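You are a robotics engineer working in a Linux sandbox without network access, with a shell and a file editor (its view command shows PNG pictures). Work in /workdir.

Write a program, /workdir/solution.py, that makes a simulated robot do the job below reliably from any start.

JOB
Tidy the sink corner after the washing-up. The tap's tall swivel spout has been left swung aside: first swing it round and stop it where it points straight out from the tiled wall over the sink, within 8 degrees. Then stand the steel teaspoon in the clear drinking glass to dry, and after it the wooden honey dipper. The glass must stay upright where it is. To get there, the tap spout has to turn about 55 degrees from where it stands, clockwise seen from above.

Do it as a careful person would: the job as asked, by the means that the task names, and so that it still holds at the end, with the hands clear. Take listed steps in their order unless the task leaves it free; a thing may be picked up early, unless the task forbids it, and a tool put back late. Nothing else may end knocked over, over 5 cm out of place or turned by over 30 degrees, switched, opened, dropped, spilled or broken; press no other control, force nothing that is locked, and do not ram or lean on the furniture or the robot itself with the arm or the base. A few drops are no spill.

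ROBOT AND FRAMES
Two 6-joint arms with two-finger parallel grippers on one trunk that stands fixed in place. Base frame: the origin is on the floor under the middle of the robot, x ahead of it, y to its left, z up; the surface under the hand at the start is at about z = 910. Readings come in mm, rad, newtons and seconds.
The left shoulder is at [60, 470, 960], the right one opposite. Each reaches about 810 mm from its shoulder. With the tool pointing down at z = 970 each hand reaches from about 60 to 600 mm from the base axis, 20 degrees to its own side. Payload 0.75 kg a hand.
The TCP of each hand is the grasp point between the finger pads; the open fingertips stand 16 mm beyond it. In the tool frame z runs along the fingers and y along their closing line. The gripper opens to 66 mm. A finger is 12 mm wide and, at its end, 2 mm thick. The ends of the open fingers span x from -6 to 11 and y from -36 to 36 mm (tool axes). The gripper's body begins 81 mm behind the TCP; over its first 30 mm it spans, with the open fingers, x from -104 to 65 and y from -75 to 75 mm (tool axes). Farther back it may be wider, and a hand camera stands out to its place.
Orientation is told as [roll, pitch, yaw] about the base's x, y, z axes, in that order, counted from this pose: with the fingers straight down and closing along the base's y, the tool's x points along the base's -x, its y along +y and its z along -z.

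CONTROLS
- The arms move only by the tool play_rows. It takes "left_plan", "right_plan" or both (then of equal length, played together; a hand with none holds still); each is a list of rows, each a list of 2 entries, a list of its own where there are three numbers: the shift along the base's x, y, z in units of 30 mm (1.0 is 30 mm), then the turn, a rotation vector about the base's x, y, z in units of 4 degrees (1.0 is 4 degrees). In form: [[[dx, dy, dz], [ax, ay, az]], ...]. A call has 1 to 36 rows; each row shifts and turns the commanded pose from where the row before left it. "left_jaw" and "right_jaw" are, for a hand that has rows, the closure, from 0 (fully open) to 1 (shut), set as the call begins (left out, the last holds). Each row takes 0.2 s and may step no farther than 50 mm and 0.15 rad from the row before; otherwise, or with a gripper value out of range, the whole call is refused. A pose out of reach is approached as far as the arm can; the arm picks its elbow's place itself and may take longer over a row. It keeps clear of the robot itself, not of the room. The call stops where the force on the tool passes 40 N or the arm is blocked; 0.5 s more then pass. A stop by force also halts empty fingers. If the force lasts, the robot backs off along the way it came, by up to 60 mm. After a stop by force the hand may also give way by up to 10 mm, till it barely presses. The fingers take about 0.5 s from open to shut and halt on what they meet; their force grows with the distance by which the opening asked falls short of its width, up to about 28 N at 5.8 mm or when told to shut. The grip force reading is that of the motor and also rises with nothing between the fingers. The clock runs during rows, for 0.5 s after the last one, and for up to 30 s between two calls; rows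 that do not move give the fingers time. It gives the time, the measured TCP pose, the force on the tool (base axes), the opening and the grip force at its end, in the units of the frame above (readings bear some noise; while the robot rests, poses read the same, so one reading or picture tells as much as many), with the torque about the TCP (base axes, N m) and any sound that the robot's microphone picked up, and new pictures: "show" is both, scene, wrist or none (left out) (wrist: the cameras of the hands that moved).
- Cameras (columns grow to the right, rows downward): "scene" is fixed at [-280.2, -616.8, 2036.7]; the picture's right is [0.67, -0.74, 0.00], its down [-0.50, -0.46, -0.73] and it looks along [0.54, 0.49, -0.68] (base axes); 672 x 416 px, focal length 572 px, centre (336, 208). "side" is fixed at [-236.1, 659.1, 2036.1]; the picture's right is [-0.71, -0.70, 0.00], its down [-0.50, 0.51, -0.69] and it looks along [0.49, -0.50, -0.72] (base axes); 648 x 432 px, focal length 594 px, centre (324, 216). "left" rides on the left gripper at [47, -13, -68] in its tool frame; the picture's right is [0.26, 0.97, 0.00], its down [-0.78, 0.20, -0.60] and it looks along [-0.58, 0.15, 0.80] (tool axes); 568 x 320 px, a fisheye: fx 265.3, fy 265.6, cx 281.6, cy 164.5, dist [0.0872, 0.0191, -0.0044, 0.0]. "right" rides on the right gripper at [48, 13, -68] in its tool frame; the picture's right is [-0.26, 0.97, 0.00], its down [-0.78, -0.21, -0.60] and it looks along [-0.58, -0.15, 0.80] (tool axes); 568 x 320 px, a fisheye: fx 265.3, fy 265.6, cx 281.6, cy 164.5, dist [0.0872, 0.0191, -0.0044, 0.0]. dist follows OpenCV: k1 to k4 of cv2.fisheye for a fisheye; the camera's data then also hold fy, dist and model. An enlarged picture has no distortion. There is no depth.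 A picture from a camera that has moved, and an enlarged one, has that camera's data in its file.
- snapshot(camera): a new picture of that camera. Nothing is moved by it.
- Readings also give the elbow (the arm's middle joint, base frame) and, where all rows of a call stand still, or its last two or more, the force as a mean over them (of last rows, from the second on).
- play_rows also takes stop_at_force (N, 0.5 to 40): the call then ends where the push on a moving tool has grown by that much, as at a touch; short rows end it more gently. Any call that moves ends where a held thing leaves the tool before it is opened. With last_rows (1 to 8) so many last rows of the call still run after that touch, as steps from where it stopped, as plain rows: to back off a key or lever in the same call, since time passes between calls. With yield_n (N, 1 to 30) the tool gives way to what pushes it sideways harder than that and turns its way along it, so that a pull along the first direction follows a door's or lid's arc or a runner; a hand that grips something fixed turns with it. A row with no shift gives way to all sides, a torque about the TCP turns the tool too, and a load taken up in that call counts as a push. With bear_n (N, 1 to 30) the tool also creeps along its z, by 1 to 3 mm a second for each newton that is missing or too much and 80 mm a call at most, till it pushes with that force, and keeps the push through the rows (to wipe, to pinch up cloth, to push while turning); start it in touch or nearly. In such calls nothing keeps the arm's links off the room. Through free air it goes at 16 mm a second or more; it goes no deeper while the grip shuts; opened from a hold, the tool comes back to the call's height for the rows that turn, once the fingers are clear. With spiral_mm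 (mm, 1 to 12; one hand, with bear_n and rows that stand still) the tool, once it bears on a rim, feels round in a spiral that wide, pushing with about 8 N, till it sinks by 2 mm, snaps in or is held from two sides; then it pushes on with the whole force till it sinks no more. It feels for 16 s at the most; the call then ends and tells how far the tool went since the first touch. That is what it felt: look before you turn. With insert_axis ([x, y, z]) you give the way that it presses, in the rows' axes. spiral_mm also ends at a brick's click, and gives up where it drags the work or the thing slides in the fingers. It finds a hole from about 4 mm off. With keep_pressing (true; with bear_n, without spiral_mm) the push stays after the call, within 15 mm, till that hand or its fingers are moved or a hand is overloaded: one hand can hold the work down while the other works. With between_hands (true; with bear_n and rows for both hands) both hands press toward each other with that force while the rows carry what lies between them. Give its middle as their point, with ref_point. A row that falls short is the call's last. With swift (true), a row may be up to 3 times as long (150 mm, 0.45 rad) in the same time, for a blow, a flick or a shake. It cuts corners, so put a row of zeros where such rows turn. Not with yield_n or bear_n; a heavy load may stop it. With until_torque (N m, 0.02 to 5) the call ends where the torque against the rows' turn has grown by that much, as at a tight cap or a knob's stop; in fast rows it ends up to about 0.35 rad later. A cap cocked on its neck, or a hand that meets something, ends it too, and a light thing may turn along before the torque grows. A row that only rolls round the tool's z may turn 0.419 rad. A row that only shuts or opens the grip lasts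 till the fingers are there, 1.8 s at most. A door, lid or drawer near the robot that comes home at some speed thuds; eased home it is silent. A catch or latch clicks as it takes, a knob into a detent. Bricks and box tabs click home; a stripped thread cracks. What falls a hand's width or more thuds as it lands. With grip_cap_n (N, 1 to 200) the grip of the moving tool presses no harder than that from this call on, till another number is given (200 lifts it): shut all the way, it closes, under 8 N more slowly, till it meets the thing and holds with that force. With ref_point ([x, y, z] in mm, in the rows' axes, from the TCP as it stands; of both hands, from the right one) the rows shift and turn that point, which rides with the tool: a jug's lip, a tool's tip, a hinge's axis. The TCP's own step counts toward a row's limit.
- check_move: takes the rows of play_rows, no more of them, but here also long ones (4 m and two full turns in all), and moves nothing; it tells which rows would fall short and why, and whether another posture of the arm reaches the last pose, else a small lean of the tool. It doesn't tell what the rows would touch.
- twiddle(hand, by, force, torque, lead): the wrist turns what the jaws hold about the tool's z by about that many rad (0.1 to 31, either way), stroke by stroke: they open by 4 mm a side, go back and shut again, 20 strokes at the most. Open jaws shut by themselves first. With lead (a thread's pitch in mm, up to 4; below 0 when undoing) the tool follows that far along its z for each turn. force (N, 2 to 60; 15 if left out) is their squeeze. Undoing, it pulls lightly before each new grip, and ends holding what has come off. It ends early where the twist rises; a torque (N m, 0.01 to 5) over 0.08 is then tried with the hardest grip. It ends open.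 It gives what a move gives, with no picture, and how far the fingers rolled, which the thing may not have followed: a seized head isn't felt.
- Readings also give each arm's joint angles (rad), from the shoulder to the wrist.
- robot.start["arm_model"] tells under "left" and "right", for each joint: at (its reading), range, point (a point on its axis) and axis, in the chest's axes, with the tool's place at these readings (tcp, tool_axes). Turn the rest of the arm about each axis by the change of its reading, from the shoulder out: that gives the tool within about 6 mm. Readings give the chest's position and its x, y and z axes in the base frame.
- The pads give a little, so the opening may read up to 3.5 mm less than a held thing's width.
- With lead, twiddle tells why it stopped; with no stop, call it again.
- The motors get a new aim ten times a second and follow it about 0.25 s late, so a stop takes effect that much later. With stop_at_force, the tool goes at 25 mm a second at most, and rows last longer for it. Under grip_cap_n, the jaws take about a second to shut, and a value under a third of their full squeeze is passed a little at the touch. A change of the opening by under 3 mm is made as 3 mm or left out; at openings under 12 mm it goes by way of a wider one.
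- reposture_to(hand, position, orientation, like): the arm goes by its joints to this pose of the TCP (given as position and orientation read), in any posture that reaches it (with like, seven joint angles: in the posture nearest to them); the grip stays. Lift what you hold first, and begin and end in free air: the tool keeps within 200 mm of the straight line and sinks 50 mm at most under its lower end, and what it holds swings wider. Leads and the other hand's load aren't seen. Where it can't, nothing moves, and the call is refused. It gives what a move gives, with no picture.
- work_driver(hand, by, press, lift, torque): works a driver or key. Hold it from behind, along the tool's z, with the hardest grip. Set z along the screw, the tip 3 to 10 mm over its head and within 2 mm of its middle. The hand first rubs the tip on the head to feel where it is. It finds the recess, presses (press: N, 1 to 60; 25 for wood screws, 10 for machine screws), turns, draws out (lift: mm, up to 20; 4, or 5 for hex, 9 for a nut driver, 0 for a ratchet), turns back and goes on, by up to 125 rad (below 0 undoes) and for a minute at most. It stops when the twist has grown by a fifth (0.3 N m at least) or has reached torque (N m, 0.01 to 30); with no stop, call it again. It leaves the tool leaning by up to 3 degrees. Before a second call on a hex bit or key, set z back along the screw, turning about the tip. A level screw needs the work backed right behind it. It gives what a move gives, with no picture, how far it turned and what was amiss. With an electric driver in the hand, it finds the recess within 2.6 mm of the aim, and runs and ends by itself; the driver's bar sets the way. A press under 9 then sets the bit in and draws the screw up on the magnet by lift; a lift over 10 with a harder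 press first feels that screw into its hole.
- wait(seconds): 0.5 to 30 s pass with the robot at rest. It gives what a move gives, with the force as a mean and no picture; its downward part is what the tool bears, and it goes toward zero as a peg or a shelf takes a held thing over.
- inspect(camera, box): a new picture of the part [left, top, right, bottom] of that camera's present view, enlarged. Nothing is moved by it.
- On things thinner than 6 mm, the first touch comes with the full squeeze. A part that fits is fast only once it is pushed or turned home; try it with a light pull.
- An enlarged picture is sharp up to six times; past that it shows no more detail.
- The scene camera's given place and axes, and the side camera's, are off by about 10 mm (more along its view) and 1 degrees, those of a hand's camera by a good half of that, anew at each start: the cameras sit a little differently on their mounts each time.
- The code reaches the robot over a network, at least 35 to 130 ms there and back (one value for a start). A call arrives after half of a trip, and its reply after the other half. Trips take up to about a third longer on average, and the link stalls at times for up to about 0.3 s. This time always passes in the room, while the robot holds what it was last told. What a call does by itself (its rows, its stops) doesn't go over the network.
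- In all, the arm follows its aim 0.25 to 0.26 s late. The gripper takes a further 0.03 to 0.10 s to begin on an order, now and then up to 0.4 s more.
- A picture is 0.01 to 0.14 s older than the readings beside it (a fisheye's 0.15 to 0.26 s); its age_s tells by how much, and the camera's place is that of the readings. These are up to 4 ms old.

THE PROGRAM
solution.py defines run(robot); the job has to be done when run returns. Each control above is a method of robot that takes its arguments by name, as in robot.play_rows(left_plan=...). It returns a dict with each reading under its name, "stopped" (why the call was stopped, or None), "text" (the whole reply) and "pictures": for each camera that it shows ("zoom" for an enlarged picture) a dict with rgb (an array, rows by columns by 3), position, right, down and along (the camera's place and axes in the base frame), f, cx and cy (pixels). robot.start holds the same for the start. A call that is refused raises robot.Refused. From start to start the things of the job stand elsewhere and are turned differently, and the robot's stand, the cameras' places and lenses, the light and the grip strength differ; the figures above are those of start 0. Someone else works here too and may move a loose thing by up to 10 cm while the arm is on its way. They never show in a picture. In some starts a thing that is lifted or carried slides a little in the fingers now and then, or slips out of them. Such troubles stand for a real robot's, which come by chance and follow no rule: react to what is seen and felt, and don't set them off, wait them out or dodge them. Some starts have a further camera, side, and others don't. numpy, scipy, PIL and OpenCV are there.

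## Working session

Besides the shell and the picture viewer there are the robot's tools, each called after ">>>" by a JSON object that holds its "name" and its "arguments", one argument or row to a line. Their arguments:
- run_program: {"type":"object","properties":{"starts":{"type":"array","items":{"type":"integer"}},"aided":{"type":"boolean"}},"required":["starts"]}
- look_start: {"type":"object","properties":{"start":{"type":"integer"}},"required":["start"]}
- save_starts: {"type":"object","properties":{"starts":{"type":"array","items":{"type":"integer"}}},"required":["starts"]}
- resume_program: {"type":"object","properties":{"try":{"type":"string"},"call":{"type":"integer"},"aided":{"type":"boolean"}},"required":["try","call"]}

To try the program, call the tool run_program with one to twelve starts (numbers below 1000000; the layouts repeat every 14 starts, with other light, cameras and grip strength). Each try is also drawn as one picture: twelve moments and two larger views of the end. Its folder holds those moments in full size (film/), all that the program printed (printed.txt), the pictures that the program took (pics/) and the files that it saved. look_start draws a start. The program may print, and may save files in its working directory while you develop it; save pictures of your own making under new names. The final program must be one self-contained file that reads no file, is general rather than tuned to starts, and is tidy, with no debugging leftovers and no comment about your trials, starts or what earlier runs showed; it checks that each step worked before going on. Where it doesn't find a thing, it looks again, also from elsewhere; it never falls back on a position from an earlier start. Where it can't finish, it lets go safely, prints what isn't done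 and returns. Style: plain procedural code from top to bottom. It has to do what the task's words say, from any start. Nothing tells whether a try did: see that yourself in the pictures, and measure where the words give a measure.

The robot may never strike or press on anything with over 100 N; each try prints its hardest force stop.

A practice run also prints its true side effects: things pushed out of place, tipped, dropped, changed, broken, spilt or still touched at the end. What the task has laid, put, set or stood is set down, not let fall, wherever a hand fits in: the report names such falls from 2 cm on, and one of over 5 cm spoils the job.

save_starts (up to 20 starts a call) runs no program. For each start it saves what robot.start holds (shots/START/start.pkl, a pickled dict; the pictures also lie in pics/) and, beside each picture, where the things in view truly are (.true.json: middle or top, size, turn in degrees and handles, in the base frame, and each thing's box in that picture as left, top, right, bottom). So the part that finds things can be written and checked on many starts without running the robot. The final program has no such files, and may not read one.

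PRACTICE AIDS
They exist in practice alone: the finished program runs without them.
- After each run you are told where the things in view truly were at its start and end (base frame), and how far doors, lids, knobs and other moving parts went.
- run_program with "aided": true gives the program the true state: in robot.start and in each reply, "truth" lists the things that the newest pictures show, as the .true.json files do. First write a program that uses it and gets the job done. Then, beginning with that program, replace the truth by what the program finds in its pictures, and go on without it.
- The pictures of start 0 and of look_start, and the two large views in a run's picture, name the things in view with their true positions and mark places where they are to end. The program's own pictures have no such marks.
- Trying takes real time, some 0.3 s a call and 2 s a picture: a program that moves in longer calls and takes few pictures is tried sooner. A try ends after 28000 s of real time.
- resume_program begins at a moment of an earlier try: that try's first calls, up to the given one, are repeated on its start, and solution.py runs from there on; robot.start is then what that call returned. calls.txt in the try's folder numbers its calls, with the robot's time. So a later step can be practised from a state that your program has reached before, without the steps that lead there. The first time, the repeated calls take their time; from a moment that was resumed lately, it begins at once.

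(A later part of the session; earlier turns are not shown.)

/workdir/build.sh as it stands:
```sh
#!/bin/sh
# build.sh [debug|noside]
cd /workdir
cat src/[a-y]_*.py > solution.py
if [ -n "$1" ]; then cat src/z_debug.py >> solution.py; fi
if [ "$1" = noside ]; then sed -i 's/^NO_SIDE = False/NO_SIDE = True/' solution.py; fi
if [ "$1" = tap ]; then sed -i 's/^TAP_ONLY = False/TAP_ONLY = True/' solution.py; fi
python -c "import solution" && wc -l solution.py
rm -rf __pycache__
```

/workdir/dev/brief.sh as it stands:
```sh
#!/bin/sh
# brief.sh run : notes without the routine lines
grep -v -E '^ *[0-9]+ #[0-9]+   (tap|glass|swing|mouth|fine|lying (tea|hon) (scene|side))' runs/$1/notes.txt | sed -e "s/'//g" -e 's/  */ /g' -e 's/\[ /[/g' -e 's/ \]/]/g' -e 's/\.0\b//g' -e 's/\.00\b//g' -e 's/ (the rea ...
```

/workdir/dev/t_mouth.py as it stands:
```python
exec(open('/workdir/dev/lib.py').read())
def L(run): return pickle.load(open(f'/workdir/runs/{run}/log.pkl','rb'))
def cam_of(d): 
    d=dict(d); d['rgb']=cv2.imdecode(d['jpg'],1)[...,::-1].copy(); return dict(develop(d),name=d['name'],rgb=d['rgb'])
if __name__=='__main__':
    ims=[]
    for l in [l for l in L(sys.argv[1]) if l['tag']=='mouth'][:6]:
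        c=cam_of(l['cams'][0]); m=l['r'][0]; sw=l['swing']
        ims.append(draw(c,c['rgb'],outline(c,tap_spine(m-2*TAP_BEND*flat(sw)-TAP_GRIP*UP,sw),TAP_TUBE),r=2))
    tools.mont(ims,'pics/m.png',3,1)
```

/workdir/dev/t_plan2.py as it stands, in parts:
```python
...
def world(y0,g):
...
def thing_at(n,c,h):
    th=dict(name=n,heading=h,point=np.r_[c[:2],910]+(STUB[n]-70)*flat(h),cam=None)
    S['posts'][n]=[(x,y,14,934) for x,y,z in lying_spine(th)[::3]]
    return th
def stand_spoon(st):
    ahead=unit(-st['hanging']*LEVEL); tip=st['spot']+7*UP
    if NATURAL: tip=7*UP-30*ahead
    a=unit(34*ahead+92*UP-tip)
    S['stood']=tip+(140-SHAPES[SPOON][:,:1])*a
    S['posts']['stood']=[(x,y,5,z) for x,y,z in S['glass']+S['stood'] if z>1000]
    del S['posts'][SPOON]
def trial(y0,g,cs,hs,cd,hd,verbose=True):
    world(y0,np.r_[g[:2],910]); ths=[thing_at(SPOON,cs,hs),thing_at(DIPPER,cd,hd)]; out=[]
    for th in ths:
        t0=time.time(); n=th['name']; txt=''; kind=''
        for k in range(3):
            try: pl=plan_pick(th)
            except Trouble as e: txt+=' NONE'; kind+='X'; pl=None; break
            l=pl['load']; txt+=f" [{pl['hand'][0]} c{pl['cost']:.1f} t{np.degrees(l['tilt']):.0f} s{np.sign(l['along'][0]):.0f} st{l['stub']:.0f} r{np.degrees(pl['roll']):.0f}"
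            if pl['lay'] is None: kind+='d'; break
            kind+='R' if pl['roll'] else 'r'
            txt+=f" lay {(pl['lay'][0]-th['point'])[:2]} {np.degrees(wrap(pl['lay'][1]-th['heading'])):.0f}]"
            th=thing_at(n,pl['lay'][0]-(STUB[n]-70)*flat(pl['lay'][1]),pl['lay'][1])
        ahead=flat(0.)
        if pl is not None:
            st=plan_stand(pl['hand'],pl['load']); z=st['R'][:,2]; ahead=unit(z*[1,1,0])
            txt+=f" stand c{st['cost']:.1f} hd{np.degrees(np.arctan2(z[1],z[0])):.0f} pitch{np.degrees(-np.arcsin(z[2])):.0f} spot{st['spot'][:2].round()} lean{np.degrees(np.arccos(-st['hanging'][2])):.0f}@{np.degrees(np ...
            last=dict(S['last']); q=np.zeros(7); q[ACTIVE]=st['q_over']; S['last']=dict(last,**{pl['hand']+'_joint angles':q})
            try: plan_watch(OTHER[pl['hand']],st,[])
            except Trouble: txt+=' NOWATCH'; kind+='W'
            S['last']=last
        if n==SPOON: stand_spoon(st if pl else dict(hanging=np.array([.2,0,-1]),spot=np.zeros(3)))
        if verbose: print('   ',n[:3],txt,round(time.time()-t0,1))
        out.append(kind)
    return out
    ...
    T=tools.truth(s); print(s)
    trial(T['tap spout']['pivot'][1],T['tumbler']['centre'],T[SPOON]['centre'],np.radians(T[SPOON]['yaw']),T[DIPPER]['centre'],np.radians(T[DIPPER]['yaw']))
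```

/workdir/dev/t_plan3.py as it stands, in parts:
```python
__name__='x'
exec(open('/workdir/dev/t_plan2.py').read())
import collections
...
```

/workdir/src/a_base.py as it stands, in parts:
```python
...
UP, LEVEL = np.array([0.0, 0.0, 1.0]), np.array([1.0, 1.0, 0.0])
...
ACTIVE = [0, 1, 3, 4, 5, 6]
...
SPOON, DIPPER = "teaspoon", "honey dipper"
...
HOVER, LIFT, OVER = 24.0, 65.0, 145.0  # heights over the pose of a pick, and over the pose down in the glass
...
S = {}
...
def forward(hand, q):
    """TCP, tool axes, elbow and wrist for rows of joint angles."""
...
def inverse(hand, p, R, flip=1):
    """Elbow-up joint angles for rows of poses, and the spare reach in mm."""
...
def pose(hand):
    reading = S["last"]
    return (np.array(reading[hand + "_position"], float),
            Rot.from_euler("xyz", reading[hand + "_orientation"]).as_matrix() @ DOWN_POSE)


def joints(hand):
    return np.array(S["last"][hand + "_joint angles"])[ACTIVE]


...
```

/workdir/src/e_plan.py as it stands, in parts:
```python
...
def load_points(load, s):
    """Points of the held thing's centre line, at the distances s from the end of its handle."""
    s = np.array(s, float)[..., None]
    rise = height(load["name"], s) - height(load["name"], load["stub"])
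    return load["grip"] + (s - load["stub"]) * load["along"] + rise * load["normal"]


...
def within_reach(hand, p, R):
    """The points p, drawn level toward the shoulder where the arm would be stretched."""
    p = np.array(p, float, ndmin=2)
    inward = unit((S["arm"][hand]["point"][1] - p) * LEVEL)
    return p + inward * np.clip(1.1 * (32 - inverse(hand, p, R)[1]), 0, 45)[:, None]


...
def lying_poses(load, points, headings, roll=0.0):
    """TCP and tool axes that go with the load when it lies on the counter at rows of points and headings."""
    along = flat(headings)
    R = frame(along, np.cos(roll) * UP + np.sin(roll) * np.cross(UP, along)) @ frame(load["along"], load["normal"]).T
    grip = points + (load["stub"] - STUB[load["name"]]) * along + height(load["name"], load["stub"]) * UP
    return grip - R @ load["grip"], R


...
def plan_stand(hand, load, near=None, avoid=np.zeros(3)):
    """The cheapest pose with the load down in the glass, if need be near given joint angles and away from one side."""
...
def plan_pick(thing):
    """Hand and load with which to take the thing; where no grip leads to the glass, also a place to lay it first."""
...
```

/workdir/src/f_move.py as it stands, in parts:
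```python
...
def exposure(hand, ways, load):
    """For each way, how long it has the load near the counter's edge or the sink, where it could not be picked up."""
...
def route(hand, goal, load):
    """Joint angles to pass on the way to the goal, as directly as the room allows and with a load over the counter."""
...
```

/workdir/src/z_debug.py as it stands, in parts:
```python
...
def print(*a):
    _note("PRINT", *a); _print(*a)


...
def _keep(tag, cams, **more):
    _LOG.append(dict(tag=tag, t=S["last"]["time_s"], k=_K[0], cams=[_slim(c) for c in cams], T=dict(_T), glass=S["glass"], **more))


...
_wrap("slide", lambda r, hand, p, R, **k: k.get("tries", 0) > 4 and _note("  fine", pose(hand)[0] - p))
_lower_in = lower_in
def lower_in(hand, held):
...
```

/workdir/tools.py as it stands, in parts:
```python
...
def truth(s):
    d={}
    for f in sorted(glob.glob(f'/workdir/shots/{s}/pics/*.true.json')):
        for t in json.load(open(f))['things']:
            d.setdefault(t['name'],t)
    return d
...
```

```bash
cd /workdir && (python dev/t_plan2.py nat | grep hon | cut -c1-200 > /tmp/nat.txt &) ; cat > dev/t_route.py <<'E'
__name__='x'
exec(open('/workdir/dev/t_plan2.py').read())
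np.set_printoptions(precision=0,suppress=True)
for s in range(14):
    T=tools.truth(s)
    world(T['tap spout']['pivot'][1],np.r_[T['tumbler']['centre'][:2],910])
    ths=[thing_at(n,T[n]['centre'],np.radians(T[n]['yaw'])) for n in (SPOON,DIPPER)]
    for th in ths:
        n=th['name']; pl=plan_pick(th); hand,load=pl['hand'],pl['load']
        p,R=lying_poses(load,th['point'],th['heading'],pl['roll'])
        q0=inverse(hand,within_reach(hand,p+LIFT*UP,R),R)[0][0]
        if pl['lay']:
            p2,R2=lying_poses(load,*pl['lay']); goal=inverse(hand,within_reach(hand,p2+50*UP,R2),R2)[0][0]; st=None
        else:
            st=plan_stand(hand,load); goal=st['q_over']
        last=dict(S['last']); q=np.zeros(7); q[ACTIVE]=q0; S['last']=dict(last,**{hand+'_joint angles':q,hand+'_width':7})
        t0=time.time(); way=route(hand,goal,load); dt=time.time()-t0
        direct=np.array([[q0,q0,goal,goal]]); w4=np.array([np.r_[way[:1].repeat(4-len(way),0),way]])
        qq=np.concatenate([np.linspace(a,b,12) for a,b in zip(way,way[1:])]); P,RR=forward(hand,qq)[:2]; M=P+RR@load_points(load,90)
        qd=np.linspace(q0,goal,20); P,RR=forward(hand,qd)[:2]; Md=P+RR@load_points(load,90)
        print(s,n[:3],hand,'n',len(way),'exp %.2f -> %.2f'%(exposure(hand,direct,load)[0],exposure(hand,w4,load)[0]),'minx %.0f -> %.0f'%(Md[:,0].min(),M[:,0].min()),'len %.0f -> %.0f'%(np.linalg.norm(np.diff(Md,axis=0),axis=1).sum(),np.linalg.norm(np.diff(M,axis=0),axis=1).sum()),'from',M[0],'to',M[-1],'%.1fs'%dt)
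        S['last']=last
        if n==SPOON: stand_spoon(st if st else dict(hanging=np.array([.2,0,-1]),spot=np.zeros(3)))
E
python dev/t_route.py; sleep 20; cat /tmp/nat.txt
```

```text
0 tea right n 4 exp 0.45 -> 0.40 minx 277 -> 277 len 220 -> 373 from [ 277. -131.  987.] to [ 428.  -70. 1113.] 0.1s
0 hon right n 3 exp 0.04 -> 0.03 minx 415 -> 371 len 249 -> 365 from [ 415. -268.  985.] to [ 458.  -71. 1111.] 0.0s
1 tea left n 4 exp 1.86 -> 1.15 minx 267 -> 267 len 180 -> 321 from [267.   8. 987.] to [ 364.    9. 1113.] 0.1s
1 hon right n 3 exp 0.67 -> 1.06 minx 339 -> 339 len 251 -> 400 from [ 339. -139.  985.] to [ 359.   43. 1111.] 0.1s
2 tea right n 4 exp 2.25 -> 1.07 minx 269 -> 269 len 208 -> 388 from [ 281. -109.  987.] to [ 269.   51. 1112.] 0.0s
2 hon right n 3 exp 2.27 -> 0.92 minx 254 -> 262 len 312 -> 369 from [ 429. -133.  985.] to [ 262.   24. 1112.] 0.0s
3 tea right n 3 exp 0.46 -> 0.08 minx 359 -> 359 len 222 -> 258 from [359. -28. 987.] to [ 534.   -7. 1112.] 0.0s
3 hon right n 4 exp 0.40 -> 0.60 minx 476 -> 458 len 259 -> 409 from [ 476. -163.  985.] to [ 536.   29. 1112.] 0.1s
4 tea right n 3 exp 0.24 -> 0.14 minx 452 -> 452 len 245 -> 349 from [ 452. -144.  987.] to [ 571.    4. 1115.] 0.0s
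4 hon right n 3 exp 0.09 -> 0.06 minx 594 -> 594 len 268 -> 428 from [ 642. -203.  985.] to [ 594.   -9. 1111.] 0.0s
5 tea right n 3 exp 0.47 -> 0.18 minx 322 -> 322 len 341 -> 462 from [ 322. -166.  987.] to [ 534.    6. 1113.] 0.0s
5 hon right n 3 exp 0.09 -> 0.10 minx 455 -> 445 len 304 -> 352 from [ 492. -222.  985.] to [ 535.  -16. 1112.] 0.0s
6 tea left n 3 exp 0.57 -> 0.37 minx 303 -> 303 len 318 -> 337 from [303. -54. 987.] to [ 566.   22. 1112.] 0.0s
6 hon right n 3 exp 0.06 -> 0.05 minx 494 -> 494 len 246 -> 323 from [ 494. -194.  985.] to [ 570.  -15. 1111.] 0.0s
7 tea right n 3 exp 0.04 -> 0.03 minx 386 -> 386 len 212 -> 376 from [ 386. -149.  987.] to [ 424.  -23. 1113.] 0.0s
7 hon right n 2 exp 0.00 -> 0.00 minx 368 -> 368 len 219 -> 219 from [ 573. -230.  985.] to [ 368. -168.  970.] 0.0s
8 tea right n 4 exp 2.01 -> 1.28 minx 314 -> 306 len 200 -> 351 from [314. -23. 987.] to [ 457.  -13. 1112.] 0.1s
8 hon right n 3 exp 0.27 -> 0.19 minx 412 -> 412 len 235 -> 256 from [ 412. -218.  985.] to [ 474.  -33. 1111.] 0.0s
9 tea right n 4 exp 0.24 -> 0.21 minx 284 -> 284 len 294 -> 529 from [284. -50. 987.] to [ 516.   -4. 1114.] 0.1s
9 hon right n 3 exp 0.20 -> 0.11 minx 415 -> 415 len 206 -> 346 from [ 415. -110.  985.] to [ 487.    1. 1111.] 0.0s
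10 tea right n 3 exp 0.03 -> 0.04 minx 302 -> 302 len 243 -> 327 from [ 302. -125.  987.] to [ 494.  -77. 1114.] 0.1s
10 hon right n 2 exp 0.00 -> 0.00 minx 317 -> 317 len 118 -> 118 from [ 432. -165.  985.] to [ 317. -177.  970.] 0.0s
11 tea right n 3 exp 0.83 -> 0.60 minx 321 -> 341 len 234 -> 279 from [ 350. -141.  987.] to [ 341.   38. 1113.] 0.0s
11 hon right n 2 exp 0.00 -> 0.00 minx 326 -> 326 len 185 -> 185 from [ 507. -176.  985.] to [ 326. -175.  970.] 0.0s
12 tea right n 3 exp 0.30 -> 0.40 minx 339 -> 339 len 288 -> 431 from [339. -94. 987.] to [ 519.   19. 1114.] 0.0s
12 hon right n 3 exp 0.41 -> 0.28 minx 489 -> 489 len 271 -> 280 from [ 564. -181.  985.] to [ 489.   27. 1111.] 0.0s
13 tea left n 3 exp 0.60 -> 0.38 minx 279 -> 279 len 367 -> 391 from [279. -17. 987.] to [ 597.   67. 1115.] 0.0s
13 hon right n 3 exp 0.14 -> 0.09 minx 492 -> 492 len 277 -> 392 from [492. -91. 985.] to [ 572.   46. 1111.] 0.0s
    hon  [r c1.1 t15 s1 st24 r0 stand c0.6 hd5 pitch24 spot[ 2. 14.] lean14@20 room[2.]] 1.1
    hon  [r c4.4 t10 s1 st24 r0 stand c0.8 hd108 pitch7 spot[10. -9.] lean14@20 room[2.]] 1.2
    hon  [l c2.2 t40 s-1 st24 r0 stand c0.3 hd-49 pitch46 spot[ 6. 12.] lean14@0 room[2.]] 1.2
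    hon  [r c1.8 t10 s1 st24 r0 stand c0.8 hd7 pitch7 spot[-12.  -8.] lean14@-80 room[2.]] 1.0
    hon  [r c2.6 t35 s1 st24 r0 stand c1.0 hd26 pitch17 spot[ -4. -12.] lean14@-160 room[2.]] 0.9
    hon  [r c2.3 t-10 s1 st24 r0 stand c1.1 hd14 pitch-17 spot[-15.  -2.] lean9@120 room[2.]] 1.0
    hon  [r c1.2 t15 s-1 st24 r0 stand c0.8 hd65 pitch10 spot[-9. 10.] lean9@160 room[2.]] 1.0
    hon  [r c6.1 t-20 s1 st72 r0 lay [-210.   30.] -28] [r c0.8 t15 s-1 st24 r0 stand c0.5 hd26 pitch24 spot[-4. 14.] lean14@40 room[2.]] 2.7
    hon  [r c1.0 t15 s-1 st24 r0 stand c0.5 hd81 pitch25 spot[-12.   8.] lean14@80 room[2.]] 1.1
    hon  [r c1.0 t15 s1 st24 r0 stand c0.6 hd72 pitch14 spot[10. -9.] lean9@0 room[2.]] 1.0
    hon  [r c6.8 t-30 s-1 st86 r0 lay [-120.  -30.] -16] [r c0.9 t20 s1 st24 r0 stand c0.4 hd67 pitch30 spot[-10.  10.] lean14@60 room[2.]] 3.0
    hon  [r c5.7 t-10 s1 st72 r0 lay [-120.  -30.] -69] [r c0.8 t15 s-1 st24 r0 stand c0.5 hd29 pitch25 spot[ 2. 14.] lean14@20 room[2.]] 3.0
    hon  [r c1.2 t15 s-1 st24 r0 stand c0.7 hd74 pitch11 spot[  8. -12.] lean9@-20 room[2.]] 1.0
    hon  [r c3.5 t25 s1 st24 r0 stand c2.0 hd30 pitch8 spot[ 12. -14.] lean14@-140 room[-0.]] 0.9
```

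```bash
cd /workdir && ./build.sh debug
```

```text
1523 solution.py
```

>>> {"name": "run_program", "arguments": {
  "starts": [36,40,35,44,45,46],
  "aided": true
}}

```text
start 36: the program ran to its end; ended at 327 s after 318 calls; force stops 1, the hardest at 40 N; side effects: none; picture: runs/018_start36/film.png
truly, at the start (base frame, mm): tap spout middle [733.0, 231.0, 1182.0], turned to 55.0 degrees (shut 0.0, open 60.0); teaspoon middle [294.0, -25.0, 917.0], turned 6.0 degrees; tumbler middle [455.0, -24.0, 956.0], turned 44.0 degrees; honey dipper middle [399.0, -233.0, 922.0], turned 50.0 degrees; mini oven temperature dial middle [411.0, 733.0, 1102.0], turned to 0.0 degrees (shut 0.0, open 270.0); tea towel middle [488.0, -423.0, 913.0], its own corners [[313.0, -321.0, 911.0], [316.0, -326.0, 913.0], [322.0, -324.0, 914.0], [327.0, -324.0, 916.0]], 27% lying open; mini oven timer dial middle [411.0, 733.0, 1004.0], turned to 0.0 degrees (shut 0.0, open 270.0)
truly, at the end (base frame, mm): tap spout middle [700.0, 293.0, 1182.0], turned to 1.4 degrees (shut 0.0, open 60.0); teaspoon middle [473.0, 3.0, 990.0], turned -131.0 degrees; tumbler middle [455.0, -24.0, 956.0], turned 44.0 degrees; honey dipper middle [474.0, -43.0, 990.0], turned 131.0 degrees; mini oven temperature dial middle [411.0, 733.0, 1102.0], turned to 0.0 degrees (shut 0.0, open 270.0); tea towel middle [488.0, -423.0, 913.0], its own corners [[313.0, -321.0, 911.0], [316.0, -326.0, 913.0], [322.0, -324.0, 914.0], [327.0, -324.0, 916.0]], 27% lying open; mini oven timer dial middle [411.0, 733.0, 1004.0], turned to 0.0 degrees (shut 0.0, open 270.0)
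truly, parts that move: tap spout turns from 0 (shut) to 60 (open) degrees: 55 at the start, 1.4 to 55 on the way, 1.4 at the end; mini oven temperature dial turns from 0 (shut) to 270 (open) degrees: 0 at the start, 0 to 0 on the way, 0 at the end; mini oven timer dial turns from 0 (shut) to 270 (open) degrees: 0 at the start, 0 to 0 on the way, 0 at the end; tap lever turns from 0 (shut) to 40 (open) degrees: 0 at the start, 0 to 0 on the way, 0 at the end; washing-up liquid pump slides from 0 (shut) to 13 (open) mm: -0 at the start, -0 to -0 on the way, -0 at the end; sink unit cupboard door turns from 0 (shut) to 94 (open) degrees: 0 at the start, 0 to 0 on the way, 0 at the end
Done.

start 40: the program ran to its end; ended at 412 s after 401 calls; force stops 0; side effects: none; picture: runs/018_start40/film.png
truly, at the start (base frame, mm): tap spout middle [733.0, 281.0, 1182.0], turned to 55.0 degrees (shut 0.0, open 60.0); teaspoon middle [362.0, -90.0, 917.0], turned -177.0 degrees; tumbler middle [507.0, 24.0, 956.0], turned 116.0 degrees; honey dipper middle [548.0, -193.0, 922.0], turned 38.0 degrees; tea towel middle [488.0, -373.0, 913.0], its own corners [[313.0, -271.0, 911.0], [316.0, -276.0, 913.0], [322.0, -274.0, 914.0], [327.0, -274.0, 916.0]], 27% lying open; mini oven temperature dial middle [411.0, 784.0, 1102.0], turned to 0.0 degrees (shut 0.0, open 270.0); mini oven timer dial middle [411.0, 784.0, 1004.0], turned to 0.0 degrees (shut 0.0, open 270.0)
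truly, at the end (base frame, mm): tap spout middle [700.0, 347.0, 1182.0], turned to -1.8 degrees (shut 0.0, open 60.0); teaspoon middle [521.0, 25.0, 978.0], turned -148.0 degrees; tumbler middle [507.0, 24.0, 956.0], turned 116.0 degrees; honey dipper middle [481.0, 30.0, 986.0], turned 12.0 degrees; tea towel middle [488.0, -373.0, 913.0], its own corners [[313.0, -271.0, 911.0], [316.0, -276.0, 913.0], [322.0, -274.0, 914.0], [327.0, -274.0, 916.0]], 27% lying open; mini oven temperature dial middle [411.0, 784.0, 1102.0], turned to 0.0 degrees (shut 0.0, open 270.0); mini oven timer dial middle [411.0, 784.0, 1004.0], turned to 0.0 degrees (shut 0.0, open 270.0)
truly, parts that move: tap spout turns from 0 (shut) to 60 (open) degrees: 55 at the start, -3.8 to 55.1 on the way, -1.8 at the end; mini oven temperature dial turns from 0 (shut) to 270 (open) degrees: 0 at the start, 0 to 0 on the way, 0 at the end; mini oven timer dial turns from 0 (shut) to 270 (open) degrees: 0 at the start, 0 to 0 on the way, 0 at the end; tap lever turns from 0 (shut) to 40 (open) degrees: 0 at the start, 0 to 0 on the way, 0 at the end; washing-up liquid pump slides from 0 (shut) to 13 (open) mm: -0 at the start, -0 to -0 on the way, -0 at the end
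Done.

start 35: the program ran to its end; ended at 590 s after 631 calls; force stops 0; side effects: none; picture: runs/018_start35/film.png
truly, at the start (base frame, mm): tap spout middle [733.0, 281.0, 1182.0], turned to 55.0 degrees (shut 0.0, open 60.0); teaspoon middle [402.0, -160.0, 917.0], turned 145.0 degrees; tumbler middle [414.0, -29.0, 956.0], turned -38.0 degrees; honey dipper middle [593.0, -228.0, 922.0], turned -174.0 degrees; tea towel middle [488.0, -373.0, 913.0], its own corners [[313.0, -271.0, 911.0], [316.0, -276.0, 913.0], [322.0, -274.0, 914.0], [327.0, -274.0, 916.0]], 27% lying open
truly, at the end (base frame, mm): tap spout middle [700.0, 344.0, 1182.0], turned to 1.0 degrees (shut 0.0, open 60.0); teaspoon middle [401.0, -33.0, 978.0], turned -2.0 degrees; tumbler middle [414.0, -29.0, 956.0], turned -38.0 degrees; honey dipper middle [420.0, -3.0, 990.0], turned -96.0 degrees; tea towel middle [488.0, -373.0, 913.0], its own corners [[313.0, -271.0, 911.0], [316.0, -276.0, 913.0], [322.0, -274.0, 914.0], [327.0, -274.0, 916.0]], 27% lying open
truly, parts that move: tap spout turns from 0 (shut) to 60 (open) degrees: 55 at the start, -2.7 to 55 on the way, 1 at the end; tap lever turns from 0 (shut) to 40 (open) degrees: 0 at the start, 0 to 0 on the way, 0 at the end; washing-up liquid pump slides from 0 (shut) to 13 (open) mm: -0 at the start, -0 to -0 on the way, -0 at the end; sink unit cupboard door turns from 0 (shut) to 94 (open) degrees: 0 at the start, 0 to 0 on the way, 0 at the end
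Trying again: the teaspoon is not under the fingers
Trying again: the teaspoon is not where it was seen
Trying again: the right hand lost what it held
Trying again: the fingers missed the honey dipper
Done.

start 44: the program ran to its end; ended at 310 s after 338 calls; force stops 0; side effects: none; picture: runs/018_start44/film.png
truly, at the start (base frame, mm): tap spout middle [733.0, 281.0, 1182.0], turned to 55.0 degrees (shut 0.0, open 60.0); teaspoon middle [269.0, -125.0, 917.0], turned 54.0 degrees; tumbler middle [271.0, 40.0, 956.0], turned 125.0 degrees; honey dipper middle [428.0, -113.0, 922.0], turned -87.0 degrees; tea towel middle [488.0, -373.0, 913.0], its own corners [[313.0, -271.0, 911.0], [316.0, -276.0, 913.0], [322.0, -274.0, 914.0], [327.0, -274.0, 916.0]], 27% lying open; mini oven timer dial middle [411.0, 784.0, 1004.0], turned to 0.0 degrees (shut 0.0, open 270.0)
truly, at the end (base frame, mm): tap spout middle [700.0, 348.0, 1182.0], turned to -2.3 degrees (shut 0.0, open 60.0); teaspoon middle [261.0, 48.0, 978.0], turned -49.0 degrees; tumbler middle [271.0, 40.0, 956.0], turned 125.0 degrees; honey dipper middle [293.0, 51.0, 989.0], turned -171.0 degrees; tea towel middle [488.0, -373.0, 913.0], its own corners [[313.0, -271.0, 911.0], [316.0, -276.0, 913.0], [322.0, -274.0, 914.0], [327.0, -274.0, 916.0]], 27% lying open; mini oven temperature dial middle [411.0, 784.0, 1102.0], turned to 0.0 degrees (shut 0.0, open 270.0); mini oven timer dial middle [411.0, 784.0, 1004.0], turned to 0.0 degrees (shut 0.0, open 270.0)
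truly, parts that move: tap spout turns from 0 (shut) to 60 (open) degrees: 55 at the start, -5.7 to 55 on the way, -2.3 at the end; mini oven timer dial turns from 0 (shut) to 270 (open) degrees: 0 at the start, 0 to 0 on the way, 0 at the end; tap lever turns from 0 (shut) to 40 (open) degrees: 0 at the start, 0 to 0 on the way, 0 at the end; washing-up liquid pump slides from 0 (shut) to 13 (open) mm: -0 at the start, -0 to -0 on the way, -0 at the end; sink unit cupboard door turns from 0 (shut) to 94 (open) degrees: 0 at the start, 0 to 0 on the way, 0 at the end; mini oven temperature dial turns from 0 (shut) to 270 (open) degrees: 0 at the start, 0 to 0 on the way, 0 at the end
Trying again: the fingers missed the honey dipper
Done.

start 45: the program ran to its end; ended at 283 s after 299 calls; force stops 0; side effects: none; picture: runs/018_start45/film.png
truly, at the start (base frame, mm): tap spout middle [733.0, 281.0, 1182.0], turned to 55.0 degrees (shut 0.0, open 60.0); teaspoon middle [349.0, -45.0, 917.0], turned 60.0 degrees; tumbler middle [537.0, 11.0, 956.0], turned 170.0 degrees; honey dipper middle [469.0, -142.0, 922.0], turned -53.0 degrees; tea towel middle [488.0, -373.0, 913.0], its own corners [[313.0, -271.0, 911.0], [316.0, -276.0, 913.0], [322.0, -274.0, 914.0], [327.0, -274.0, 916.0]], 27% lying open; mini oven temperature dial middle [411.0, 784.0, 1102.0], turned to 0.0 degrees (shut 0.0, open 270.0); mini oven timer dial middle [411.0, 784.0, 1004.0], turned to 0.0 degrees (shut 0.0, open 270.0)
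truly, at the end (base frame, mm): tap spout middle [700.0, 346.0, 1182.0], turned to -0.6 degrees (shut 0.0, open 60.0); teaspoon middle [546.0, 2.0, 978.0], turned 122.0 degrees; tumbler middle [537.0, 11.0, 956.0], turned 170.0 degrees; honey dipper middle [543.0, -16.0, 989.0], turned 128.0 degrees; tea towel middle [488.0, -373.0, 913.0], its own corners [[313.0, -271.0, 911.0], [316.0, -276.0, 913.0], [322.0, -274.0, 914.0], [327.0, -274.0, 916.0]], 27% lying open; mini oven temperature dial middle [411.0, 784.0, 1102.0], turned to 0.0 degrees (shut 0.0, open 270.0); mini oven timer dial middle [411.0, 784.0, 1004.0], turned to 0.0 degrees (shut 0.0, open 270.0)
truly, parts that move: tap spout turns from 0 (shut) to 60 (open) degrees: 55 at the start, -4.1 to 55 on the way, -0.6 at the end; mini oven temperature dial turns from 0 (shut) to 270 (open) degrees: 0 at the start, 0 to 0 on the way, 0 at the end; mini oven timer dial turns from 0 (shut) to 270 (open) degrees: 0 at the start, 0 to 0 on the way, 0 at the end; tap lever turns from 0 (shut) to 40 (open) degrees: 0 at the start, 0 to 0 on the way, 0 at the end; washing-up liquid pump slides from 0 (shut) to 13 (open) mm: -0 at the start, -0 to -0 on the way, -0 at the end
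Done.

start 46: the program ran to its end; ended at 548 s after 530 calls; force stops 0; side effects: none; picture: runs/018_start46/film.png
truly, at the start (base frame, mm): tap spout middle [733.0, 281.0, 1182.0], turned to 55.0 degrees (shut 0.0, open 60.0); teaspoon middle [433.0, -148.0, 917.0], turned 12.0 degrees; tumbler middle [590.0, 12.0, 956.0], turned -42.0 degrees; honey dipper middle [632.0, -191.0, 922.0], turned -22.0 degrees; tea towel middle [488.0, -373.0, 913.0], its own corners [[313.0, -271.0, 911.0], [316.0, -276.0, 913.0], [322.0, -274.0, 914.0], [327.0, -274.0, 916.0]], 27% lying open; mini oven timer dial middle [411.0, 784.0, 1004.0], turned to 0.0 degrees (shut 0.0, open 270.0)
truly, at the end (base frame, mm): tap spout middle [700.0, 347.0, 1182.0], turned to -1.8 degrees (shut 0.0, open 60.0); teaspoon middle [581.0, 21.0, 977.0], turned -33.0 degrees; tumbler middle [590.0, 12.0, 956.0], turned -42.0 degrees; honey dipper middle [561.0, 6.0, 986.0], turned -9.0 degrees; tea towel middle [488.0, -373.0, 913.0], its own corners [[313.0, -271.0, 911.0], [316.0, -276.0, 913.0], [322.0, -274.0, 914.0], [327.0, -274.0, 916.0]], 27% lying open; mini oven timer dial middle [411.0, 784.0, 1004.0], turned to 0.0 degrees (shut 0.0, open 270.0)
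truly, parts that move: tap spout turns from 0 (shut) to 60 (open) degrees: 55 at the start, -1.8 to 55.1 on the way, -1.8 at the end; mini oven timer dial turns from 0 (shut) to 270 (open) degrees: 0 at the start, 0 to 0 on the way, 0 at the end; tap lever turns from 0 (shut) to 40 (open) degrees: 0 at the start, 0 to 0 on the way, 0 at the end; washing-up liquid pump slides from 0 (shut) to 13 (open) mm: -0 at the start, -0 to -0 on the way, -0 at the end; sink unit cupboard door turns from 0 (shut) to 94 (open) degrees: 0 at the start, 0 to 0 on the way, 0 at the end
Trying again: the teaspoon cannot be stood in the glass with this grip
Trying again: the teaspoon cannot be stood in the glass with this grip
Done.
```

```bash
cd /workdir && python dev/t_rel.py d 018; python dev/t_rel.py s 018; dev/brief.sh 018_start46 230
```

```text
018_start35  tip r11@  81 z12 lean  7@  51 d 22 ah   22 miderr [ 3.  1. -1.] | spoon@-163 end r27@  77 h144 seen 14@  63
018_start36  tip r11@ -37 z12 lean 11@ -51 d 21 ah   11 miderr [ 2.  1. -0.] | spoon@  56 end r27@ -45 h144 seen 13@ -35
018_start40  tip r10@  96 z11 lean 11@-177 d 30 ah   71 miderr [-1.  2.  0.] | spoon@   4 end r27@ 167 h141 seen 22@-173
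018_start44  tip r14@  66 z19 lean  8@  25 d 20 ah  -47 miderr [5. 4. 7.] | spoon@ 141 end r25@  27 h142 seen 19@   6
018_start45  tip r18@-112 z13 lean  9@ -62 d 17 ah    7 miderr [3. 0. 2.] | spoon@ -45 end r28@ -77 h144 seen 17@ -37
018_start46  tip r10@-103 z12 lean 15@-179 d 28 ah   16 miderr [4. 2. 1.] | spoon@ 135 end r30@-168 h141 seen 21@ 165
018_start35  tip r16@ -12 z 9 lean 10@ -21 d 16 ah   27 miderr [ 2. -4. -3.] | spoon@ -16 end r29@ -16 h141 seen 13@ -18
018_start36  tip r 9@  43 z10 lean 13@  60 d 23 ah   72 miderr [-1. -6. -2.] | spoon@  56 end r32@  56 h141 seen 19@  56
018_start40  tip r14@ 140 z23 lean  6@  81 d 22 ah   71 miderr [-3. -2.  6.] | spoon@  32 end r13@  32 h121 seen 39@  47
018_start44  tip r10@  88 z14 lean  8@ 105 d 22 ah   98 miderr [-1. -1.  2.] | spoon@ 117 end r13@ 117 h122 seen 37@ 115
018_start45  tip r10@ -32 z13 lean 11@ -63 d 23 ah   16 miderr [-2. -3.  1.] | spoon@ -48 end r13@ -48 h123 seen 37@ -61
018_start46  tip r11@-140 z25 lean 11@ 168 d 24 ah   62 miderr [-2. -3.  5.] | spoon@ 163 end r14@ 163 h122 seen 38@ 160
 22 #23 shut 20.20 8.90
 28 #30 SPOUT 3.90 true 3.80
 30 #37 SPOUT -1.78 true -1.80
 34 #39 led -1.78 facing -1.30
 39 #46 SPOUT -1.08 true -1.80
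 39 #56 PLAN teaspoon right cost 1.62 tilt 15 side 1 stub 42 roll 0 lay None
 59 #59 lying tea right err [5.8 7.6] 0 sure 0.71
 65 #66 lying tea right close err [2.8 5.7] 1 sure 0.79
 75 #78 touch [0.2 0.1 -0.1] [0.6, -1.1, 11.6]
 77 #79 shut 6.20 23.90
 92 #91 held 6.20 [scene 0.87, side 0.74, left 0.78] sure [50. 54. 63.] d [0.7 -18.7 -1.8] stub 49.68 turn 3 tip [-7.1 -17.4 153.5] mid [-17. -14.2 222.7] true [-13. -16. 219.] tilt 91 yaw -15 z [1058, 1200]
 92 #91 SPOT [-9. 3. 0.] lean 9@140 err 1 pitch 12 short [11.2] room [4.] cost 3.17
 104 #96 sink 12 [-0.1 2.9 -9.4] [20, 13.1, 2.6]
 105 #105 held 6.50 [scene 0.73, side 0.69, left 0.77] sure [40. 56. 63.] d [1.7 -2.2 -1.5] stub 50.49 turn 1 tip [-5.6 0.6 109.6] mid [-16. 5. 178.7] true [-13. 5. 176.] tilt 90 yaw -23 z [1015, 1158]
 109 #114 held 6.50 [scene 0.72, side 0.67, left 0.73] sure [50. 55. 52.] d [-2.2 -0.6 0.2] stub 50.46 turn 2 tip [-8.1 3. 110.1] mid [-20.5 7.4 178.9] true [-17. 8. 177.] tilt 90 yaw -24 z [1016, 1158]
 119 #123 sink 5 blocked [-1.8 -0.5 40.4] [9.6, 5.5, 3.2]
 119 #130 held 6.50 [scene 0.74, side 0.69, left 0.76] sure [51. 54. 59.] d [1.9 -0.2 -1.] stub 53.61 turn 2 tip [-9.9 6.6 89.6] mid [-21.7 8.2 158.6] true [-19. 9. 155.] tilt 92 yaw -12 z [994, 1137]
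 123 #131 PRINT Trying again: the teaspoon cannot be stood in the glass with this grip
 143 #147 touch [0.9 1. 0.1] [-2.1, -1, 10.4]
 148 #150 LAID
 164 #165 PLAN teaspoon right cost 1.63 tilt 15 side 1 stub 42 roll 0 lay None
 181 #168 lying tea right err [6.4 7.8] 0 sure 0.70
 186 #173 lying tea right close err [3.1 6.3] 1 sure 0.78
 197 #185 touch [0.4 0.1 0.1] [-2.9, -3.5, 8.4]
 198 #186 shut 6.50 22.70
 214 #198 held 6.50 [scene 0.87, side 0.74, left 0.78] sure [55. 51. 54.] d [1.4 -23.3 -5.3] stub 51.18 turn 2 tip [-3.2 -21.9 151.3] mid [-15.1 -18.8 220.2] true [-12. -17. 219.] tilt 93 yaw -8 z [1058, 1200]
 214 #198 SPOT [-9. 3. 0.] lean 9@140 err 2 pitch 12 short [11.8] room [4.] cost 3.63
 225 #203 sink 12 [2.2 3.2 -13.8] [25.9, 17.2, 2.6]
 226 #212 held 6.20 [scene 0.70, side 0.70, left 0.74] sure [49. 48. 61.] d [-0.9 1. 1.8] stub 51.96 turn 2 tip [-9.5 7. 109.4] mid [-19.3 8.9 178.7] true [-15. 9. 178.] tilt 91 yaw -18 z [1016, 1159]
 234 #225 held 6.20 [scene 0.73, side 0.69, left 0.75] sure [50. 46. 65.] d [6. -4.9 -4.9] stub 51.81 turn 2 tip [-6.4 -1.1 103.9] mid [-13.7 2.7 173.4] true [-15. 8. 176.] tilt 88 yaw -37 z [1015, 1157]
 241 #237 held 6.20 [scene 0.73, side 0.71, left 0.75] sure [43. 51. 64.] d [-2.8 4.5 2.8] stub 50.40 turn 2 tip [-11.6 4.8 105.3] mid [-20.9 11.8 174.3] true [-19. 13. 177.] tilt 89 yaw -33 z [1015, 1158]
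 245 #246 held 6.20 [scene 0.72, side 0.69, left 0.74] sure [44. 54. 65.] d [-1.6 -0.8 2.6] stub 52.89 turn 2 tip [-8.4 6.5 111.] mid [-20.3 8.5 179.9] true [-17. 10. 178.] tilt 91 yaw -19 z [1016, 1159]
 257 #258 sink 5 blocked [0.2 -1.3 36.1] [3.4, 0.9, 5.8]
 257 #265 held 6.20 [scene 0.76, side 0.70, left 0.75] sure [48. 52. 56.] d [1. 2.7 -1.9] stub 52.65 turn 1 tip [-4.7 4.7 84.1] mid [-18.8 6.4 152.6] true [-17. 7. 154.] tilt 94 yaw -5 z [992, 1135]
 266 #276 held 6.20 [scene 0.86, side 0.74, left 0.78] sure [43. 49. 53.] d [-3.1 -3.9 -4.6] stub 55.95 turn 3 tip [5. 5.1 157.9] mid [-3.9 16.2 226.5] true [1. 16. 224.] tilt 87 yaw -58 z [1063, 1206]
 266 #276 PRINT Trying again: the teaspoon cannot be stood in the glass with this grip
 290 #292 touch [1.1 0.5 0.] [6.8, 7.8, 15.2]
 295 #295 LAID
 310 #310 PLAN teaspoon right cost 1.62 tilt 15 side 1 stub 42 roll 0 lay None
 328 #313 lying tea right err [6.5 8.3] -0 sure 0.69
 334 #319 lying tea right close err [-0.1 5.7] 1 sure 0.75
 349 #337 touch [0.1 0. -0.] [-3.7, -1.3, 6.2]
 350 #338 shut 6.50 23.30
 366 #350 held 6.50 [scene 0.87, side 0.74, left 0.78] sure [53. 51. 55.] d [2.8 -24. -5.9] stub 50.70 turn 3 tip [-2.5 -15.2 151.7] mid [-14.1 -18.2 220.7] true [-11. -16. 219.] tilt 94 yaw 2 z [1057, 1200]
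 366 #350 SPOT [-9. -3. 0.] lean 9@180 err 1 pitch 12 short [12.] room [4.] cost 3.31
 378 #356 sink 12 [-0.8 0.4 1.2] [6.1, 2, 4.8]
 378 #363 held 6.50 [scene 0.81, side 0.73, left 0.78] sure [47. 55. 61.] d [-1.5 1.5 2.8] stub 47.94 turn 2 tip [-7.4 -1.7 122.8] mid [-22. -4. 191.3] true [-19. -2. 190.] tilt 95 yaw 4 z [1029, 1172]
 395 #380 sink 5 [0.1 -0.2 -0.3] [2.6, 1, 4.3]
 395 #387 held 6.50 [scene 0.73, side 0.73, left 0.75] sure [45. 54. 49.] d [2. 1. 1.] stub 51.15 turn 1 tip [-7.6 -0. 49.] mid [-21.9 -3.8 117.4] true [-20. -3. 115.] tilt 96 yaw 8 z [954, 1097]
 404 #394 sink 4 [0.2 -0. 0.8] [1.9, 2.5, 6]
 404 #401 held 6.50 [scene 0.71, side 0.57, left 0.60] sure [39. 50. 65.] d [0.4 -1.7 2.] stub 52.56 turn 3 tip [-8.2 -7. 24.5] mid [-22.3 -7.5 93.1] true [-20. -4. 88.] tilt 97 yaw 9 z [927, 1070]
 422 #412 STOOD [scene 0.78, side 0.75, left 0.80] [24. 22. 30.] hd -20 mid [-9.9 2.1 67.5] true [-13. 4. 67.] tilt 54 yaw -25 z [916, 1038]
 434 #425 PLAN honey dipper right cost 1.91 tilt 30 side 1 stub 24 roll 0 lay None
 448 #428 lying hon right err [6.2 5.4] 0 sure 0.85
 454 #434 lying hon right close err [-0.7 5.] 0 sure 0.95
 463 #445 touch [-0.9 -0.3 3.4] [-2.4, -3.3, -7.8]
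 465 #446 shut 7.50 23.20
 478 #457 held 7.50 [scene 0.82, side 0.75, left 0.75] sure [73. 57. 68.] d [12.8 -29.9 -10.] stub 32.16 turn 2 tip [7.1 -39.1 152.8] mid [-12.3 -39.8 220.2] true [-14. -39. 220.] tilt 108 yaw 3 z [1059, 1201]
 478 #457 STOOD [] [35. 20. 19.] hd -37 mid [-9.6 3.9 68.1] true [-13. 4. 67.] tilt 54 yaw -25 z [916, 1038]
 478 #457 SPOT [-6. -12. 0.] lean 14@180 err 2 pitch 13 short [0.] room [2.5] cost 0.91
 489 #461 sink 12 [3.9 4.7 -7.1] [18.1, 26.7, 4.3]
 495 #476 held 7.50 [scene 0.78, side 0.70, left 0.75] sure [70. 75. 44.] d [1.8 1.9 -1.4] stub 31.02 turn 1 tip [-4.5 -13.1 102.2] mid [-21. -12. 170.4] true [-24. -12. 173.] tilt 106 yaw 3 z [1012, 1154]
 510 #491 sink 5 [-1. 0.4 -0.3] [1.2, 2.9, 5.5]
 510 #498 held 7.50 [scene 0.73, side 0.69, left 0.51] sure [63. 67. 27.] d [-1.9 0.1 2.2] stub 33.42 turn 1 tip [-6.7 -10.1 40.1] mid [-24.9 -9.9 107.8] true [-26. -11. 107.] tilt 107 yaw 3 z [946, 1088]
 521 #508 sink 4 blocked [0.6 -0.1 2.6] [1.6, 3.7, 7.8]
 521 #515 held 7.50 [scene 0.74, side 0.60, left 0.57] sure [61. 70. 40.] d [2.7 0.8 4.6] stub 31.47 turn 1 tip [-2.3 -9.7 12.4] mid [-20.3 -10. 80.2] true [-24. -12. 79.] tilt 108 yaw 2 z [918, 1059]
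 538 #527 STOOD [scene 0.75, side 0.69, left 0.70] [70. 76. 79.] hd -15 mid [-27.2 -4.4 76.] true [-29. -6. 76.] tilt 112 yaw -9 z [916, 1057]
 548 #530 PRINT Done.
 548 #530 END real 1066 cpu 118 rss 338 true [-9. 9. 67.] tilt 54 yaw -33 z [916, 1038] glass [590, 12] | true [-29. -6. 76.] tilt 112 yaw -9 z [916, 1057]
```

```bash
cd /workdir && ls runs/018_start46 && sed -n '112,124p;246,258p' runs/018_start46/calls.txt | cut -c1-330
```

```text
calls.txt
film
film.png
log.pkl
notes.txt
pics
printed.txt
solution.py
112 109.5 s inspect
113 109.6 s inspect
114 109.7 s inspect
115 112.5 s play_rows
116 113.3 s play_rows
117 114.0 s play_rows
118 114.8 s play_rows
119 115.6 s play_rows
120 116.4 s play_rows
121 117.2 s play_rows
122 117.9 s play_rows
123 118.7 s play_rows
124 118.8 s inspect
246 245.9 s inspect
247 248.4 s play_rows
248 249.2 s play_rows
249 250.0 s play_rows
250 250.9 s play_rows
251 251.7 s play_rows
252 252.5 s play_rows
253 253.3 s play_rows
254 254.1 s play_rows
255 254.9 s play_rows
256 255.6 s play_rows
257 256.4 s play_rows
258 257.2 s play_rows
```

```bash
cd /workdir && dev/brief.sh 018_start35 200 | sed -n '5,200p' | grep -v ' held '; echo; dev/brief.sh 018_start44 200 | sed -n '5,200p' | grep -v ' held '
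```

```text
 34 #41 led 2.10 facing -0.71
 40 #49 SPOUT 1.64 true 1
 40 #66 PLAN teaspoon right cost 0.77 tilt 20 side 1 stub 42 roll 0 lay None
 58 #68 lying tea right err [9.3 -0.5] 1 sure 0.65
 63 #73 lying tea right close err [37.7 -45.5] -15 sure 0.19
 63 #73 PRINT Trying again: the teaspoon is not under the fingers
 73 #96 PLAN teaspoon right cost 1.57 tilt 30 side -1 stub 42 roll 0 lay None
 94 #99 lying tea right err [12.3 -13.] 4 sure 0.57
 94 #99 PRINT Trying again: the teaspoon is not where it was seen
 101 #135 PLAN teaspoon right cost 2.32 tilt 30 side -1 stub 42 roll 0 lay None
 128 #138 lying tea right err [19.1 -20.5] 4 sure 0.47
 133 #143 lying tea right close err [10.8 -9.5] -0 sure 0.53
 136 #146 lying tea right close err [5.1 -7.3] 2 sure 0.55
 152 #165 touch [0.2 0. -6.1] [4.5, 1.9, 8.9]
 154 #166 shut 7.40 21.70
 159 #169 PRINT Trying again: the right hand lost what it held
 171 #192 PLAN teaspoon right cost 1.18 tilt 20 side 1 stub 42 roll 0 lay None
 186 #194 lying tea right err [7.3 1.] 4 sure 0.56
 191 #198 lying tea right close err [9.7 -1.9] 3 sure 0.76
 205 #215 touch [-0.3 0.2 -7.] [3.4, 1.1, 3]
 207 #216 shut 7 22
 223 #228 SPOT [1.5 9. 0.] lean 9@80 err 5 pitch 26 short [0.] room [4.1] cost 0.66
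 234 #235 sink 12 [-1. -0.6 -1.3] [15.2, 13.2, 5.4]
 260 #275 sink 5 [-0.5 0.1 1.2] [2.5, 1.4, 6.2]
 269 #289 sink 4 blocked [1.1 1.6 11.9] [12.1, 9.7, 11.9]
 281 #307 SPOT [7.5 -6. 0.] lean 14@0 err 7 pitch 33 short [0.] room [2.8] cost 0.89
 292 #315 sink 12 [-0.8 -1.6 0.2] [10.2, 16.2, 4.7]
 316 #350 sink 5 [0.2 0.1 1.] [-0.2, 2.3, 5.8]
 327 #366 sink 4 blocked [0.3 0. 4.4] [2, 4.4, 9.5]
 343 #386 STOOD [scene 0.76, side 0.56, left 0.72] [42. 43. 60.] hd 162 mid [29.1 -10.1 78.5] true [28. -8. 80.] tilt 104 yaw 148 z [919, 1060]
 356 #405 PLAN honey dipper right cost 6.33 tilt -20.05 side 1 stub 72 roll 0 lay (array([445.6, -203.5, 910.]), np.float64(2.748893571891069))
 373 #408 lying hon right err [17.3 5.9] 1 sure 0.83
 378 #413 lying hon right close err [26.6 7.8] 1 sure 0.61
 380 #416 lying hon right close err [27.5 6.7] -0 sure 0.53
 390 #427 touch [-0.2 0.8 3.5] [2.1, 0.5, 8.8]
 392 #428 shut 7 21.80
 410 #445 touch [0.7 0.5 4.] [-4.1, -4.1, 7.4]
 414 #448 LAID
 420 #468 PLAN honey dipper right cost 0.76 tilt 15 side 1 stub 24 roll 0 lay None
 436 #471 lying hon right err [12. -2.6] 1 sure 0.89
 441 #476 lying hon right close err [5.5 -1.8] 2 sure 0.83
 452 #489 touch [-0.4 -0.4 10.9] [3, 0.9, -3.9]
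 454 #490 shut 0 17.30
 454 #490 PRINT Trying again: the fingers missed the honey dipper
 463 #512 PLAN honey dipper right cost 0.76 tilt 15 side 1 stub 24 roll 0 lay None
 477 #514 lying hon right err [10.5 -1.] 1 sure 0.88
 481 #518 lying hon right close err [5.8 -2.] 2 sure 0.84
 499 #539 touch [0.3 -0.4 -4.3] [3.9, 2, 8.1]
 501 #540 shut 7.80 22.20
 516 #552 STOOD [] [15. 35. 56.] hd -136 mid [28. -6.2 80.4] true [28. -8. 80.] tilt 104 yaw 148 z [919, 1060]
 516 #552 SPOT [1.5 10.5 0.] lean 9@60 err 2 pitch 22 short [0.] room [5.1] cost 0.54
 528 #557 sink 12 [0.9 1.8 1.4] [4.2, 14.2, 6.6]
 554 #595 sink 5 [0.1 -0.6 0.8] [0.1, 2.9, 5.9]
 562 #608 sink 4 [-0.1 0.3 0.1] [1.6, 3.6, 6.4]
 577 #628 STOOD [scene 0.77, side 0.77, left 0.67] [72. 65. 78.] hd -117 mid [10. 28.1 78.9] true [6. 26. 80.] tilt 84 yaw -96 z [918, 1062]
 590 #631 PRINT Done.
 590 #631 END real 1252 cpu 154 rss 456 true [-13. -4. 68.] tilt 55 yaw -2 z [915, 1040] glass [414, -29] | true [6. 26. 80.] tilt 84 yaw -96 z [918, 1062]

 38 #44 SPOUT -2.50 true -2.30
 38 #56 PLAN teaspoon right cost 0.86 tilt 15 side -1 stub 42 roll 0 lay None
 53 #58 lying tea right err [-3.3 9.5] 2 sure 0.53
 58 #63 lying tea right close err [-4.1 2.9] -0 sure 0.66
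 71 #79 touch [-0.5 0.6 2.1] [-4.4, -2, 9.6]
 72 #80 shut 7 33.20
 88 #94 SPOT [-1.5 9. 0.] lean 9@100 err 3 pitch 23 short [0.] room [4.1] cost 0.57
 101 #101 sink 12 blocked [-1.4 -1.5 2.1] [2.4, 4.4, 4.4]
 116 #124 sink 5 [0.8 -0.1 1.3] [1.6, 1.7, 5.3]
 124 #139 sink 4 blocked [0.7 0.7 4.1] [1.7, 2, 9.5]
 140 #159 STOOD [scene 0.87, side 0.77, left 0.78] [26. 40. 21.] hd -65 mid [-13. 6.3 68.] true [-6. 12. 67.] tilt 54 yaw -56 z [916, 1038]
 150 #172 PLAN honey dipper left cost 1.84 tilt 35 side -1 stub 24 roll 0 lay None
 162 #175 lying hon left err [0.7 9.2] -0 sure 0.86
 166 #180 lying hon left close err [2.4 10.9] -0 sure 0.85
 177 #193 touch [-0.3 -0.6 6.6] [5.8, -5.2, -4.2]
 179 #194 shut 0 25.60
 179 #194 PRINT Trying again: the fingers missed the honey dipper
 191 #210 PLAN honey dipper left cost 1.85 tilt 35 side -1 stub 24 roll 0 lay None
 204 #213 lying hon left err [-2.3 6.2] 2 sure 0.86
 210 #219 lying hon left close err [-1.7 13.9] 2 sure 0.83
 225 #238 touch [-0.5 -0.2 0.4] [8.9, -9.9, 2.8]
 227 #239 shut 7.70 32.90
 242 #252 STOOD [] [41. 43.] hd -60 mid [-5.3 12.4 67.5] true [-6. 12. 67.] tilt 54 yaw -56 z [916, 1038]
 242 #252 SPOT [4.5 15. 0.] lean 9@20 err 4 pitch 39 short [0.] room [1.] cost 0.76
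 253 #259 sink 12 blocked [0.6 0.9 0.5] [3.8, -10.5, 6.9]
 276 #301 sink 5 [0.1 -0.3 1.2] [-0.4, -1, 7.4]
 284 #316 sink 4 blocked [0.4 -0.9 7.] [0.7, -4.5, 12.4]
 300 #336 STOOD [scene 0.80, side 0.73, right 0.76] [62. 77. 52.] hd -174 mid [24.9 9.9 77.] true [22. 11. 79.] tilt 74 yaw -171 z [918, 1060]
 310 #338 PRINT Done.
 310 #338 END real 616 cpu 71 rss 368 true [-10. 8. 68.] tilt 55 yaw -49 z [915, 1040] glass [271, 40] | true [22. 11. 79.] tilt 74 yaw -171 z [918, 1060]
```

```bash
cd /workdir && python - <<'E'
s=open('src/z_debug.py').read()
s=s.replace('''_lower_in = lower_in''','''_sink, _shift, _STEPS = sink, shift, []
def shift(hand, *a, **k):
    r = _shift(hand, *a, **k)
    _STEPS.append(dict(p=pose(hand)[0], f=S["last"][hand + "_force"], m=S["last"][hand + "_moment"], q=joints(hand), w=S["last"][hand + "_width"], by=a[0], stopped=r))
    return r
def sink(hand, goal, step):
    _STEPS[:] = [dict(p=pose(hand)[0], f=S["last"][hand + "_force"], m=S["last"][hand + "_moment"], q=joints(hand), w=S["last"][hand + "_width"], by=np.zeros(3), stopped=None)]
    r = _sink(hand, goal, step)
    _keep("sink", [], hand=hand, goal=goal, step=step, r=r, steps=list(_STEPS))
    return r
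_lower_in = lower_in''')
open('src/z_debug.py','w').write(s)
E
./build.sh debug
```

```text
1533 solution.py
```

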